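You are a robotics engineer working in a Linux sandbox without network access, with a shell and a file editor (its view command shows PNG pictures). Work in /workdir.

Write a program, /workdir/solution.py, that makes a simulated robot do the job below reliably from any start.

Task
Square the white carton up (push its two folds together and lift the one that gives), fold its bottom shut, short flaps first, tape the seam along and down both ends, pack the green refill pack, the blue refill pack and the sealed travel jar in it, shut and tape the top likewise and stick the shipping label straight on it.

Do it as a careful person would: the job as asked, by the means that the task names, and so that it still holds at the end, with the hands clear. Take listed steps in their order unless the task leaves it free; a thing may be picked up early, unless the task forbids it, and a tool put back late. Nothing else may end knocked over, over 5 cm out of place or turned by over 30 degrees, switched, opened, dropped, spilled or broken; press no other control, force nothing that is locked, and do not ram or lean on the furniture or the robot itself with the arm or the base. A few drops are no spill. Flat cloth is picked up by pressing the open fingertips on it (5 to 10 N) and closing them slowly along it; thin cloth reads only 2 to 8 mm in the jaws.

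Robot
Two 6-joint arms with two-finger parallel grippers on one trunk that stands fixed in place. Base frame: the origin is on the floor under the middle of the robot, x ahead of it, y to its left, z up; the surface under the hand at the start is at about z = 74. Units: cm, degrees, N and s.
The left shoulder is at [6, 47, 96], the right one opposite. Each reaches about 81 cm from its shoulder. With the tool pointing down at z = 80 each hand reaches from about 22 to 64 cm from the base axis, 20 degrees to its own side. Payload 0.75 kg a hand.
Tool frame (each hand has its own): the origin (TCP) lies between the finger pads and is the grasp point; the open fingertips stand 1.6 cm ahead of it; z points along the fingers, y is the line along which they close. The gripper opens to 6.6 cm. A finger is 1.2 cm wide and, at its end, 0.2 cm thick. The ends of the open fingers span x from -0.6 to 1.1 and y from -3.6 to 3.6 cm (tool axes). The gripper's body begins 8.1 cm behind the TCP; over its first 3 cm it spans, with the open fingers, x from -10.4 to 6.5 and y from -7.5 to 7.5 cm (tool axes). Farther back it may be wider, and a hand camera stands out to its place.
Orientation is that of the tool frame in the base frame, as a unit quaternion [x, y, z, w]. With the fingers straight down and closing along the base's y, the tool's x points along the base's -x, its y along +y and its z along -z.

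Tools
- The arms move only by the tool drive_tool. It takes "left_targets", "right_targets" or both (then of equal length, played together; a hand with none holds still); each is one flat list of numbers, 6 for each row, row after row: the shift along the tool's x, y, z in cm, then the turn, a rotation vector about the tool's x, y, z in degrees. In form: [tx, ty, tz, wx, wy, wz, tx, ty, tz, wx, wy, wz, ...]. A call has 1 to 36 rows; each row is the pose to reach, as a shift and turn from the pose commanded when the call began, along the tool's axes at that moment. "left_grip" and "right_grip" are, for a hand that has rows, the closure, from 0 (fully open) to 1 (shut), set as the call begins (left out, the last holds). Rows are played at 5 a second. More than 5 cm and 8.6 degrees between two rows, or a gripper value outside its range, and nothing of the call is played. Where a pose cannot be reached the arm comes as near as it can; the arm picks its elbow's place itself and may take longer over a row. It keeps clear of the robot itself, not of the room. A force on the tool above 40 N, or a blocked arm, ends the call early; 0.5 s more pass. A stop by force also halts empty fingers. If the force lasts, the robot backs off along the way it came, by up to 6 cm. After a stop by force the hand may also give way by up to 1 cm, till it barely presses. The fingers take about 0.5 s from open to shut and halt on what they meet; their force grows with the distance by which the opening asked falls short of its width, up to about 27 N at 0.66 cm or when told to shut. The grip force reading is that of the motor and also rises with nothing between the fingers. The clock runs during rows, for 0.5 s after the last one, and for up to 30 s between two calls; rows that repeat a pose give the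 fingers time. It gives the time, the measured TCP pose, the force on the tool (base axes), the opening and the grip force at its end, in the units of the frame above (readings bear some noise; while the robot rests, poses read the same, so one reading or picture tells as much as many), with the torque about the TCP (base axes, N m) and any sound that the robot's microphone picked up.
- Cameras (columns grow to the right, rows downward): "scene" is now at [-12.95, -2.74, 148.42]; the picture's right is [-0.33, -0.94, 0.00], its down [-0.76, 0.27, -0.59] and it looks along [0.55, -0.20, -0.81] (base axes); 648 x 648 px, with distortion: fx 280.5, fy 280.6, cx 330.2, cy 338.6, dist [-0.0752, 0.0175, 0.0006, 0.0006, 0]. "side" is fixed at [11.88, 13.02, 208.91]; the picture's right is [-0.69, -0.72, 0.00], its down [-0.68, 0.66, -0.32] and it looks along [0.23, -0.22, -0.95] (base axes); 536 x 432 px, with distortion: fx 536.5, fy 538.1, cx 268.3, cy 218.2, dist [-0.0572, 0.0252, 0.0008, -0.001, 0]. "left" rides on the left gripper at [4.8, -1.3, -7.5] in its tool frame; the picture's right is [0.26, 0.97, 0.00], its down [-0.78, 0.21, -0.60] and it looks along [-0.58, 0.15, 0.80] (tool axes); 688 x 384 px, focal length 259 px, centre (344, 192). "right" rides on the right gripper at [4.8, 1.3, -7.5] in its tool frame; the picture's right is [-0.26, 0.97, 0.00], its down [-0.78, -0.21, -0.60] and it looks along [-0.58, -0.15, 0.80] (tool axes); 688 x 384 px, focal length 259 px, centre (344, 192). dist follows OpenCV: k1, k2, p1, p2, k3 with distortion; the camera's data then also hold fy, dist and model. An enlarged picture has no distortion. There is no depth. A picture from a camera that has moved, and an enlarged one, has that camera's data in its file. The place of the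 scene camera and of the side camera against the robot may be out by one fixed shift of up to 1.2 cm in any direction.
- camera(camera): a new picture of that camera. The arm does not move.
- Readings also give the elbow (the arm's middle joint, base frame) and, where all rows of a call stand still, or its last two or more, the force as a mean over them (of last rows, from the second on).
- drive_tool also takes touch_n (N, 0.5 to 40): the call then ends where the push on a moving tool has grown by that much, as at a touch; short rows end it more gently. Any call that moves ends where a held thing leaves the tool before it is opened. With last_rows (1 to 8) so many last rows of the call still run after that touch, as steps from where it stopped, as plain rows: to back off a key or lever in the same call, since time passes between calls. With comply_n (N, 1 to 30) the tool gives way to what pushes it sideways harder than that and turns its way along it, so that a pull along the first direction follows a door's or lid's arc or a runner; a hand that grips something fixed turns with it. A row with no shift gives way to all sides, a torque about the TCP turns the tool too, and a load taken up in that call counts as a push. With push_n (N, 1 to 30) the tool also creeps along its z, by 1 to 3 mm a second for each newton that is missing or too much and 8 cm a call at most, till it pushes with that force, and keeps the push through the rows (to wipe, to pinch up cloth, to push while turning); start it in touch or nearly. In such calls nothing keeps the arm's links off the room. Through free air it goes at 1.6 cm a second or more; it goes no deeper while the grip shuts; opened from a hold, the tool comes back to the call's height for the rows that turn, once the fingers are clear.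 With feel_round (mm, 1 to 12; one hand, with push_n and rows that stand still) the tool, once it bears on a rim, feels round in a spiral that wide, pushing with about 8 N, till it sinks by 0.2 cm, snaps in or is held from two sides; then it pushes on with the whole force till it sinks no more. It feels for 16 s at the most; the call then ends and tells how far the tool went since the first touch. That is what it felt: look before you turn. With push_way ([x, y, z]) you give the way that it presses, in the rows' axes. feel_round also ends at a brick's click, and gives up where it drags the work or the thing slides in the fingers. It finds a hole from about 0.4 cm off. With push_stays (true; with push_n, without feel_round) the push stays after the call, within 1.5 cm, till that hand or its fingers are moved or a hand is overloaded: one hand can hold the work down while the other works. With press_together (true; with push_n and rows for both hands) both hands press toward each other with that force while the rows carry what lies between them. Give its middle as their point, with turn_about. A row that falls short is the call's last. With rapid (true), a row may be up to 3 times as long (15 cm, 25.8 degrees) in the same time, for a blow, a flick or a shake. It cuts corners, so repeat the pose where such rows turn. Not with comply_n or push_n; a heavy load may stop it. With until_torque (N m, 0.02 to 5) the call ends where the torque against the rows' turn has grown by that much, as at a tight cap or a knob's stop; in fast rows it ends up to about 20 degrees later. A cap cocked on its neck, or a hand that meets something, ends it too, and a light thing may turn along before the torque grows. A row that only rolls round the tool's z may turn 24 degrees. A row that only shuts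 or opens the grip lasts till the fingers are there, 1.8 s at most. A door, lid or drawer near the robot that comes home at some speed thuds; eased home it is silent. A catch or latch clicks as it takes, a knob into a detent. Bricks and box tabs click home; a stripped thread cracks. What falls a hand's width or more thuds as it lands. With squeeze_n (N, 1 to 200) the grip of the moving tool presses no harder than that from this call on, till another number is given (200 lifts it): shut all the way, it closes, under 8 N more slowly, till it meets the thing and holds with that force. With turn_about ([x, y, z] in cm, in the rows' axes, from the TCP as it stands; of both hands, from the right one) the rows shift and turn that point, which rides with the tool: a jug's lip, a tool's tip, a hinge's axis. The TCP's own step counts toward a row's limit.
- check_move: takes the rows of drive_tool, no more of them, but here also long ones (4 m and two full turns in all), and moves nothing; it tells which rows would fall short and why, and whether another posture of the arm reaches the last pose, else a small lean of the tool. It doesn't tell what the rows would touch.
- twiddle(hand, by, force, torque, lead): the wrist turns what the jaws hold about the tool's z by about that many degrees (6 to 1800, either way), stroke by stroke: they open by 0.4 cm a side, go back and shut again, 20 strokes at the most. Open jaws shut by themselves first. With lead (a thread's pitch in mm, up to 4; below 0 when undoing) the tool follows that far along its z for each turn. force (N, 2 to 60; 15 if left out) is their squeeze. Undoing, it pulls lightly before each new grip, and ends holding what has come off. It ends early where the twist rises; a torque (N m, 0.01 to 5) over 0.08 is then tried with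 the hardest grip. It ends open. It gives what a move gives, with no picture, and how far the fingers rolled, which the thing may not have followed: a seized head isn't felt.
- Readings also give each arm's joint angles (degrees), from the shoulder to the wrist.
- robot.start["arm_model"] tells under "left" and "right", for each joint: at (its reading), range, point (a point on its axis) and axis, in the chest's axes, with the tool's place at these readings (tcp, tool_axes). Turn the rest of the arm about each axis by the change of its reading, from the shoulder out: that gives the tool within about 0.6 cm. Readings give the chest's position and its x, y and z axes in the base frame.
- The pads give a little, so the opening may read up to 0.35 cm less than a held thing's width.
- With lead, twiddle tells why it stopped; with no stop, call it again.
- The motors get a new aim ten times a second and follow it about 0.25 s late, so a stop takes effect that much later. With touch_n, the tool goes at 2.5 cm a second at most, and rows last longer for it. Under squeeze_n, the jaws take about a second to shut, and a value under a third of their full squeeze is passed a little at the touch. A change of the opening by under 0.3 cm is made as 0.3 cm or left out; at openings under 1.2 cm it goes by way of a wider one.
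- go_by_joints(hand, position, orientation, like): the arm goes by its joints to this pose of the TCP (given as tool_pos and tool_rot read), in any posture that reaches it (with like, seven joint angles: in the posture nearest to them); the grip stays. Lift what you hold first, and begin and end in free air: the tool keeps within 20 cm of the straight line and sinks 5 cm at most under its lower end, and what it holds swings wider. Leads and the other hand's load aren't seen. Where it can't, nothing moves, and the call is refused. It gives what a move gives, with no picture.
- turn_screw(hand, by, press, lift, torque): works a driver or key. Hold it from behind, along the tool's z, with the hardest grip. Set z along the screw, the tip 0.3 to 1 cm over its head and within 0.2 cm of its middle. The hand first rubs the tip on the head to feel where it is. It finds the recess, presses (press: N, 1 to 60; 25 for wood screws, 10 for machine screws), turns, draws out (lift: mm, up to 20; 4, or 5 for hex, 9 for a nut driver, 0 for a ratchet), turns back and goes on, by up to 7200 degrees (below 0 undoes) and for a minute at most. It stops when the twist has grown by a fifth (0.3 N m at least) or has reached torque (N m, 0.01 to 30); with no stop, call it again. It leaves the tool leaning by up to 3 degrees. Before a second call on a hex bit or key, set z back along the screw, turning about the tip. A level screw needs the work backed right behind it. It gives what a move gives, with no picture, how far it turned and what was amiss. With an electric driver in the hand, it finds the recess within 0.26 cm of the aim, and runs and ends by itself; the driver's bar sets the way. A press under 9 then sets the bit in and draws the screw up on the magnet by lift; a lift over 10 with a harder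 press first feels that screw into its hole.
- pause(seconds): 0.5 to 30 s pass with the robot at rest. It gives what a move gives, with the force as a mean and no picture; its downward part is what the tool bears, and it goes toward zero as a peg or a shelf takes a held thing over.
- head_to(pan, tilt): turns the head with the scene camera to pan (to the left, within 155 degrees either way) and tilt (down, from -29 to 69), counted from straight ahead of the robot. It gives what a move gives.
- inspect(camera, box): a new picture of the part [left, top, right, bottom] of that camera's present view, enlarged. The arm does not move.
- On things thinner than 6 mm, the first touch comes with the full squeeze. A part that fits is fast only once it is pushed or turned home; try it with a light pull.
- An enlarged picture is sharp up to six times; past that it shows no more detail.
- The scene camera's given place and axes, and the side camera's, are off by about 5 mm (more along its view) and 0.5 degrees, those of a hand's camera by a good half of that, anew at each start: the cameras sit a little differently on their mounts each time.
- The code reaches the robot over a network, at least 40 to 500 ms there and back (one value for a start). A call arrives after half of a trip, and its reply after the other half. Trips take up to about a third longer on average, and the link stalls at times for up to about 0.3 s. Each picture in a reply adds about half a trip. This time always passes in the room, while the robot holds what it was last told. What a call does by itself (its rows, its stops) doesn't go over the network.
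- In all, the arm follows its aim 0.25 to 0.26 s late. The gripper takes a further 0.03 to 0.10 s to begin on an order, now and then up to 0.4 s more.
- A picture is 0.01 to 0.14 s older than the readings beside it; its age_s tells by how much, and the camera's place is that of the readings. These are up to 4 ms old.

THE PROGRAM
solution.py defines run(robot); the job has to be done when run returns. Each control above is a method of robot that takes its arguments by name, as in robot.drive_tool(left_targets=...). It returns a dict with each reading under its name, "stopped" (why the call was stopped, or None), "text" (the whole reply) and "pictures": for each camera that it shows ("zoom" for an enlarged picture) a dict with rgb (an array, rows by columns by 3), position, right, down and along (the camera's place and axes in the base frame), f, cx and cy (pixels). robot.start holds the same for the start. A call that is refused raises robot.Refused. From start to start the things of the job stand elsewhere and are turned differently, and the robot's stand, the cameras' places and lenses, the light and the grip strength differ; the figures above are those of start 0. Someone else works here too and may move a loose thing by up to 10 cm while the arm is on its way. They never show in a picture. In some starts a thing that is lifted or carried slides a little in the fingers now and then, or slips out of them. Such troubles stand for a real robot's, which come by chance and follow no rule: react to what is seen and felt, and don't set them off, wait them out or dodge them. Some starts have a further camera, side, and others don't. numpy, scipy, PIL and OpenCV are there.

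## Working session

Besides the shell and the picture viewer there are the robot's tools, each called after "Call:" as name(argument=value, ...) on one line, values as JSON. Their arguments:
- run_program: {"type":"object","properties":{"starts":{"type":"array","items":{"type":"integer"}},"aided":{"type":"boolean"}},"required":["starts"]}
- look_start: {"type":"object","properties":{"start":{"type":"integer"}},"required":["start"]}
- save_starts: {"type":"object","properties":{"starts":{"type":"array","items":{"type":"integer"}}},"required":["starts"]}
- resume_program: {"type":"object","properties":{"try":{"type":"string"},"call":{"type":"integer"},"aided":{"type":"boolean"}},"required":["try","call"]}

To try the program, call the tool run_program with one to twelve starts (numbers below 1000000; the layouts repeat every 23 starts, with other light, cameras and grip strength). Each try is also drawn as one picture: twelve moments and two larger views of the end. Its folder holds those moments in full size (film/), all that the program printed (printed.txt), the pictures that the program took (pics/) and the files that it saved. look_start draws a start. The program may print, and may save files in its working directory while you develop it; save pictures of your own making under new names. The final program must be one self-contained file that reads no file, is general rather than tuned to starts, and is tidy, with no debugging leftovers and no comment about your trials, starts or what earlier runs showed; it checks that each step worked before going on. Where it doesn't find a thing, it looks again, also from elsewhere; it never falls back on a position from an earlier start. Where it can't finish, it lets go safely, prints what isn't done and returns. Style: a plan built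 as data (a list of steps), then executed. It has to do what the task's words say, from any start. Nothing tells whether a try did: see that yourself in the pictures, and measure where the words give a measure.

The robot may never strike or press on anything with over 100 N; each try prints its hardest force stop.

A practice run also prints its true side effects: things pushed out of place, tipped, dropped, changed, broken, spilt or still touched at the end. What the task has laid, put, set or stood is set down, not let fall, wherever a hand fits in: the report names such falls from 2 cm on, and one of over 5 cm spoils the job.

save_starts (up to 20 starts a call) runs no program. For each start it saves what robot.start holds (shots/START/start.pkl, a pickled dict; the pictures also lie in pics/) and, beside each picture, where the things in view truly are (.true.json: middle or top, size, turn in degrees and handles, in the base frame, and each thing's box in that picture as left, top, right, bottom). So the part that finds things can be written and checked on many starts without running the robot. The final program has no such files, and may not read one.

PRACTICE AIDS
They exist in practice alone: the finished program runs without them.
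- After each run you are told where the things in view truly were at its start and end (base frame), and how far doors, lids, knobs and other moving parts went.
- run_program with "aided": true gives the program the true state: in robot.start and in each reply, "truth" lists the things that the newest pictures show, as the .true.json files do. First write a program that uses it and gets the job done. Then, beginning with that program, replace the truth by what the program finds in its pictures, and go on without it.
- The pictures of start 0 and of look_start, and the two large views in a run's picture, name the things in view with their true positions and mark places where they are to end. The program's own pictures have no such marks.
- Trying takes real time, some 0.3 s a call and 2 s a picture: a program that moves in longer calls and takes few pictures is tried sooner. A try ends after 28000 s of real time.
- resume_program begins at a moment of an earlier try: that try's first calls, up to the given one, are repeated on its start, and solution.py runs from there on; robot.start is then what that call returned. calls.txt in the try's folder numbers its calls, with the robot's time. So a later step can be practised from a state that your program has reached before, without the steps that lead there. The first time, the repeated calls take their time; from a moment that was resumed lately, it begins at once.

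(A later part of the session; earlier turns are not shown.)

View /workdir/runs/167_start1283/film.png

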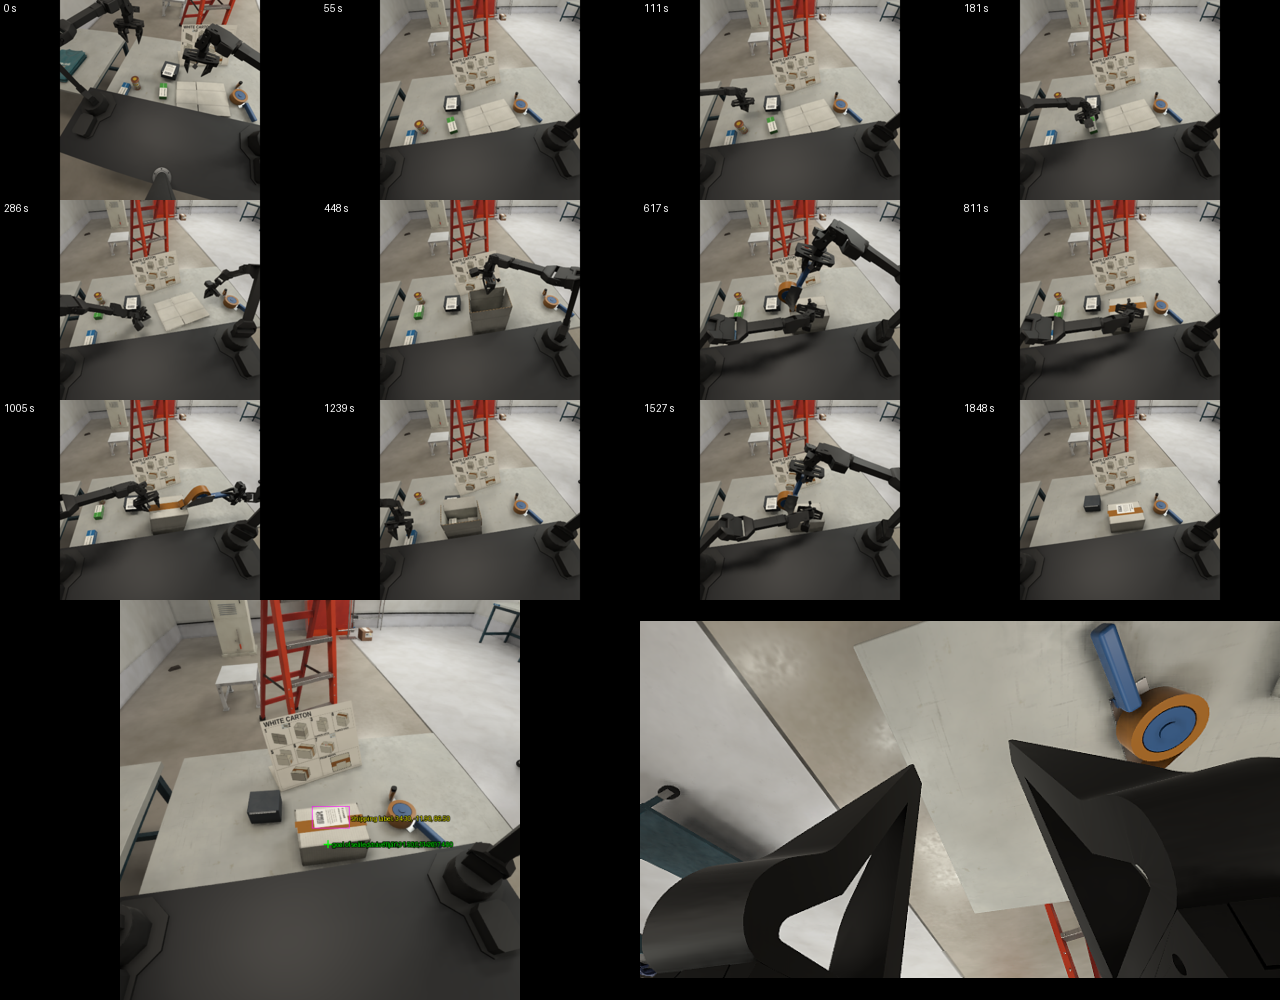

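View /workdir/runs/167_start1275/film.png

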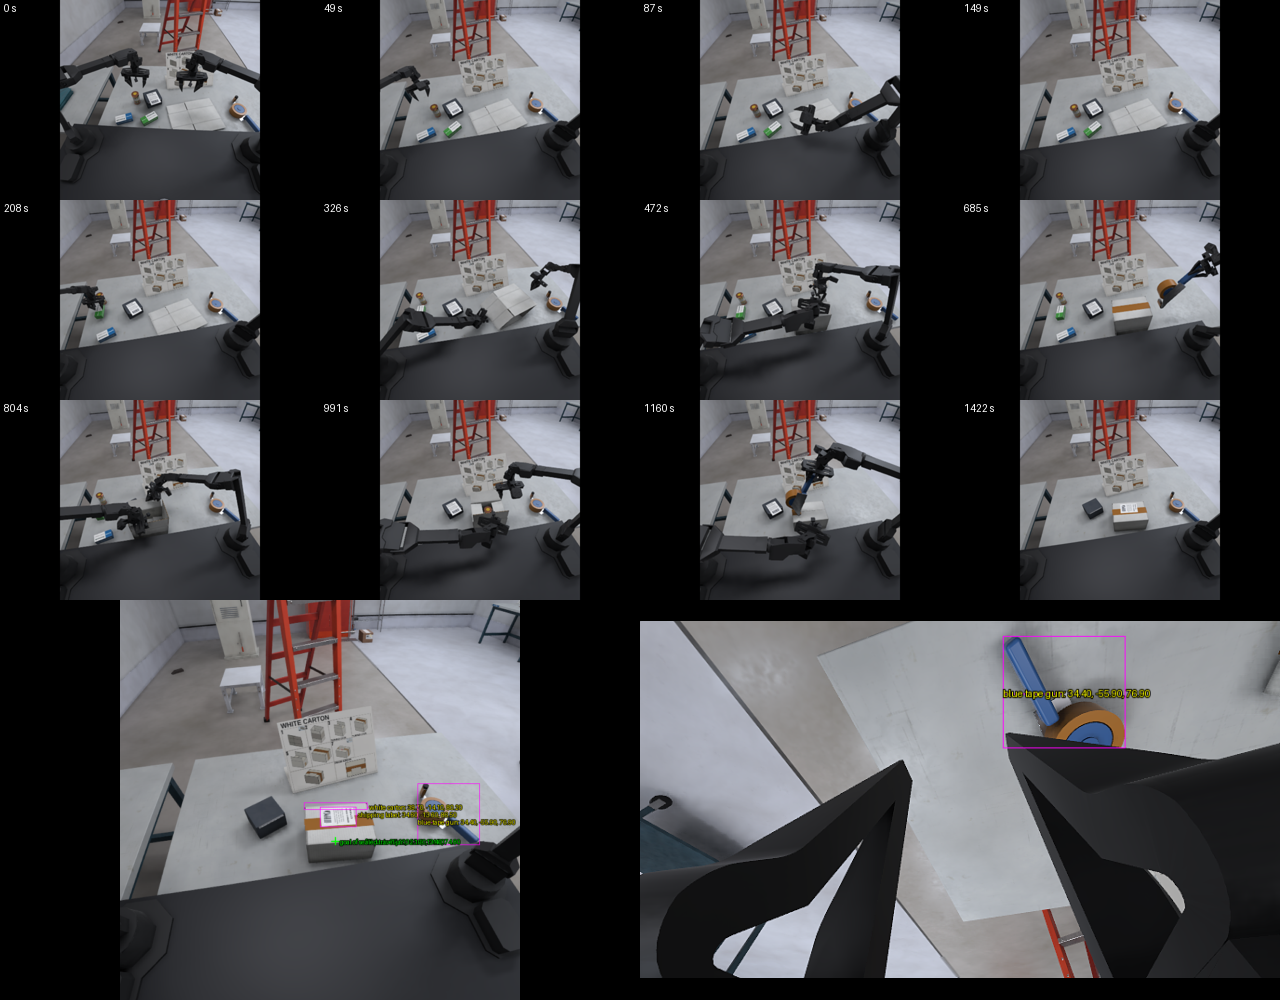

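```bash
cd /workdir; cmp solution.py tmp/final_0441.py && echo same; grep -nE "open\(|pickle|imwrite|\.save\(|np\.load|truth|TODO|DEBUG|debug" solution.py; grep -n "^import\|^from" solution.py; grep -n "print(" solution.py; tail -45 solution.py
```

```text
same
6:from contextlib import suppress
7:from itertools import product
9:import cv2
10:import numpy as np
11:from scipy.optimize import least_squares
12:from scipy.sparse.csgraph import dijkstra
13:from scipy.spatial.transform import Rotation
2580:            print(f'Could not {title}: {trouble}.')
2589:            print('Not done:', '; '.join(title for title, _ in plan[number:]))
2591:    print('The carton is packed, taped and labelled.')
    return [(f'fold the short flaps of the {end}', [(Job.fold_short_flaps,)]),
            (f'shut and tape the {end}', [(Job.shut_long_flaps,), (Job.take_gun,), (Job.reach_wall,), (Job.tape_left_wall,),
                                          (Job.tape_top,), (Job.tape_right_wall,), (Job.put_gun_back,), (Job.check_tape,)])]


PLAN = [('find the things', [(Job.survey,)]),
        ('make room for the carton', [(Job.clear_goods,), (Job.clear_gun,)]),
        ('square the carton up', [(Job.square_up,)]),
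        ('stand it with its bottom up', [(Job.stand_up,)]),
        *shutting('bottom'),
        ('turn it over', [(Job.turn_over,)]),
        ('spread its far flap', [(Job.spread_flap,)]),
        ('pack the green refill pack', [(Job.pack, 'green pack', -1)]),
        ('pack the blue refill pack', [(Job.pack, 'blue pack', 1)]),
        ('pack the travel jar', [(Job.pack, 'jar', 0)]),
        *shutting('top'),
        ('lay the label on', [(Job.take_label,), (Job.lay_label,)]),
        ('press the label on, straight', [(Job.press_label,), (Job.check_label,)])]
TRIES = 4


def carry_out(job, title, actions):
    """Tells whether the step was done."""
    for _ in range(TRIES):
        try:
            for action, *arguments in actions:
                action(job, *arguments)
            return True
        except job.troubles as trouble:
            print(f'Could not {title}: {trouble}.')
            if not job.recover():
                break
    return False


def execute(job, plan):
    for number, (title, actions) in enumerate(plan):
        if not carry_out(job, title, actions):
            print('Not done:', '; '.join(title for title, _ in plan[number:]))
            return
    print('The carton is packed, taped and labelled.')


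def run(robot):
    execute(Job(robot), PLAN)
```

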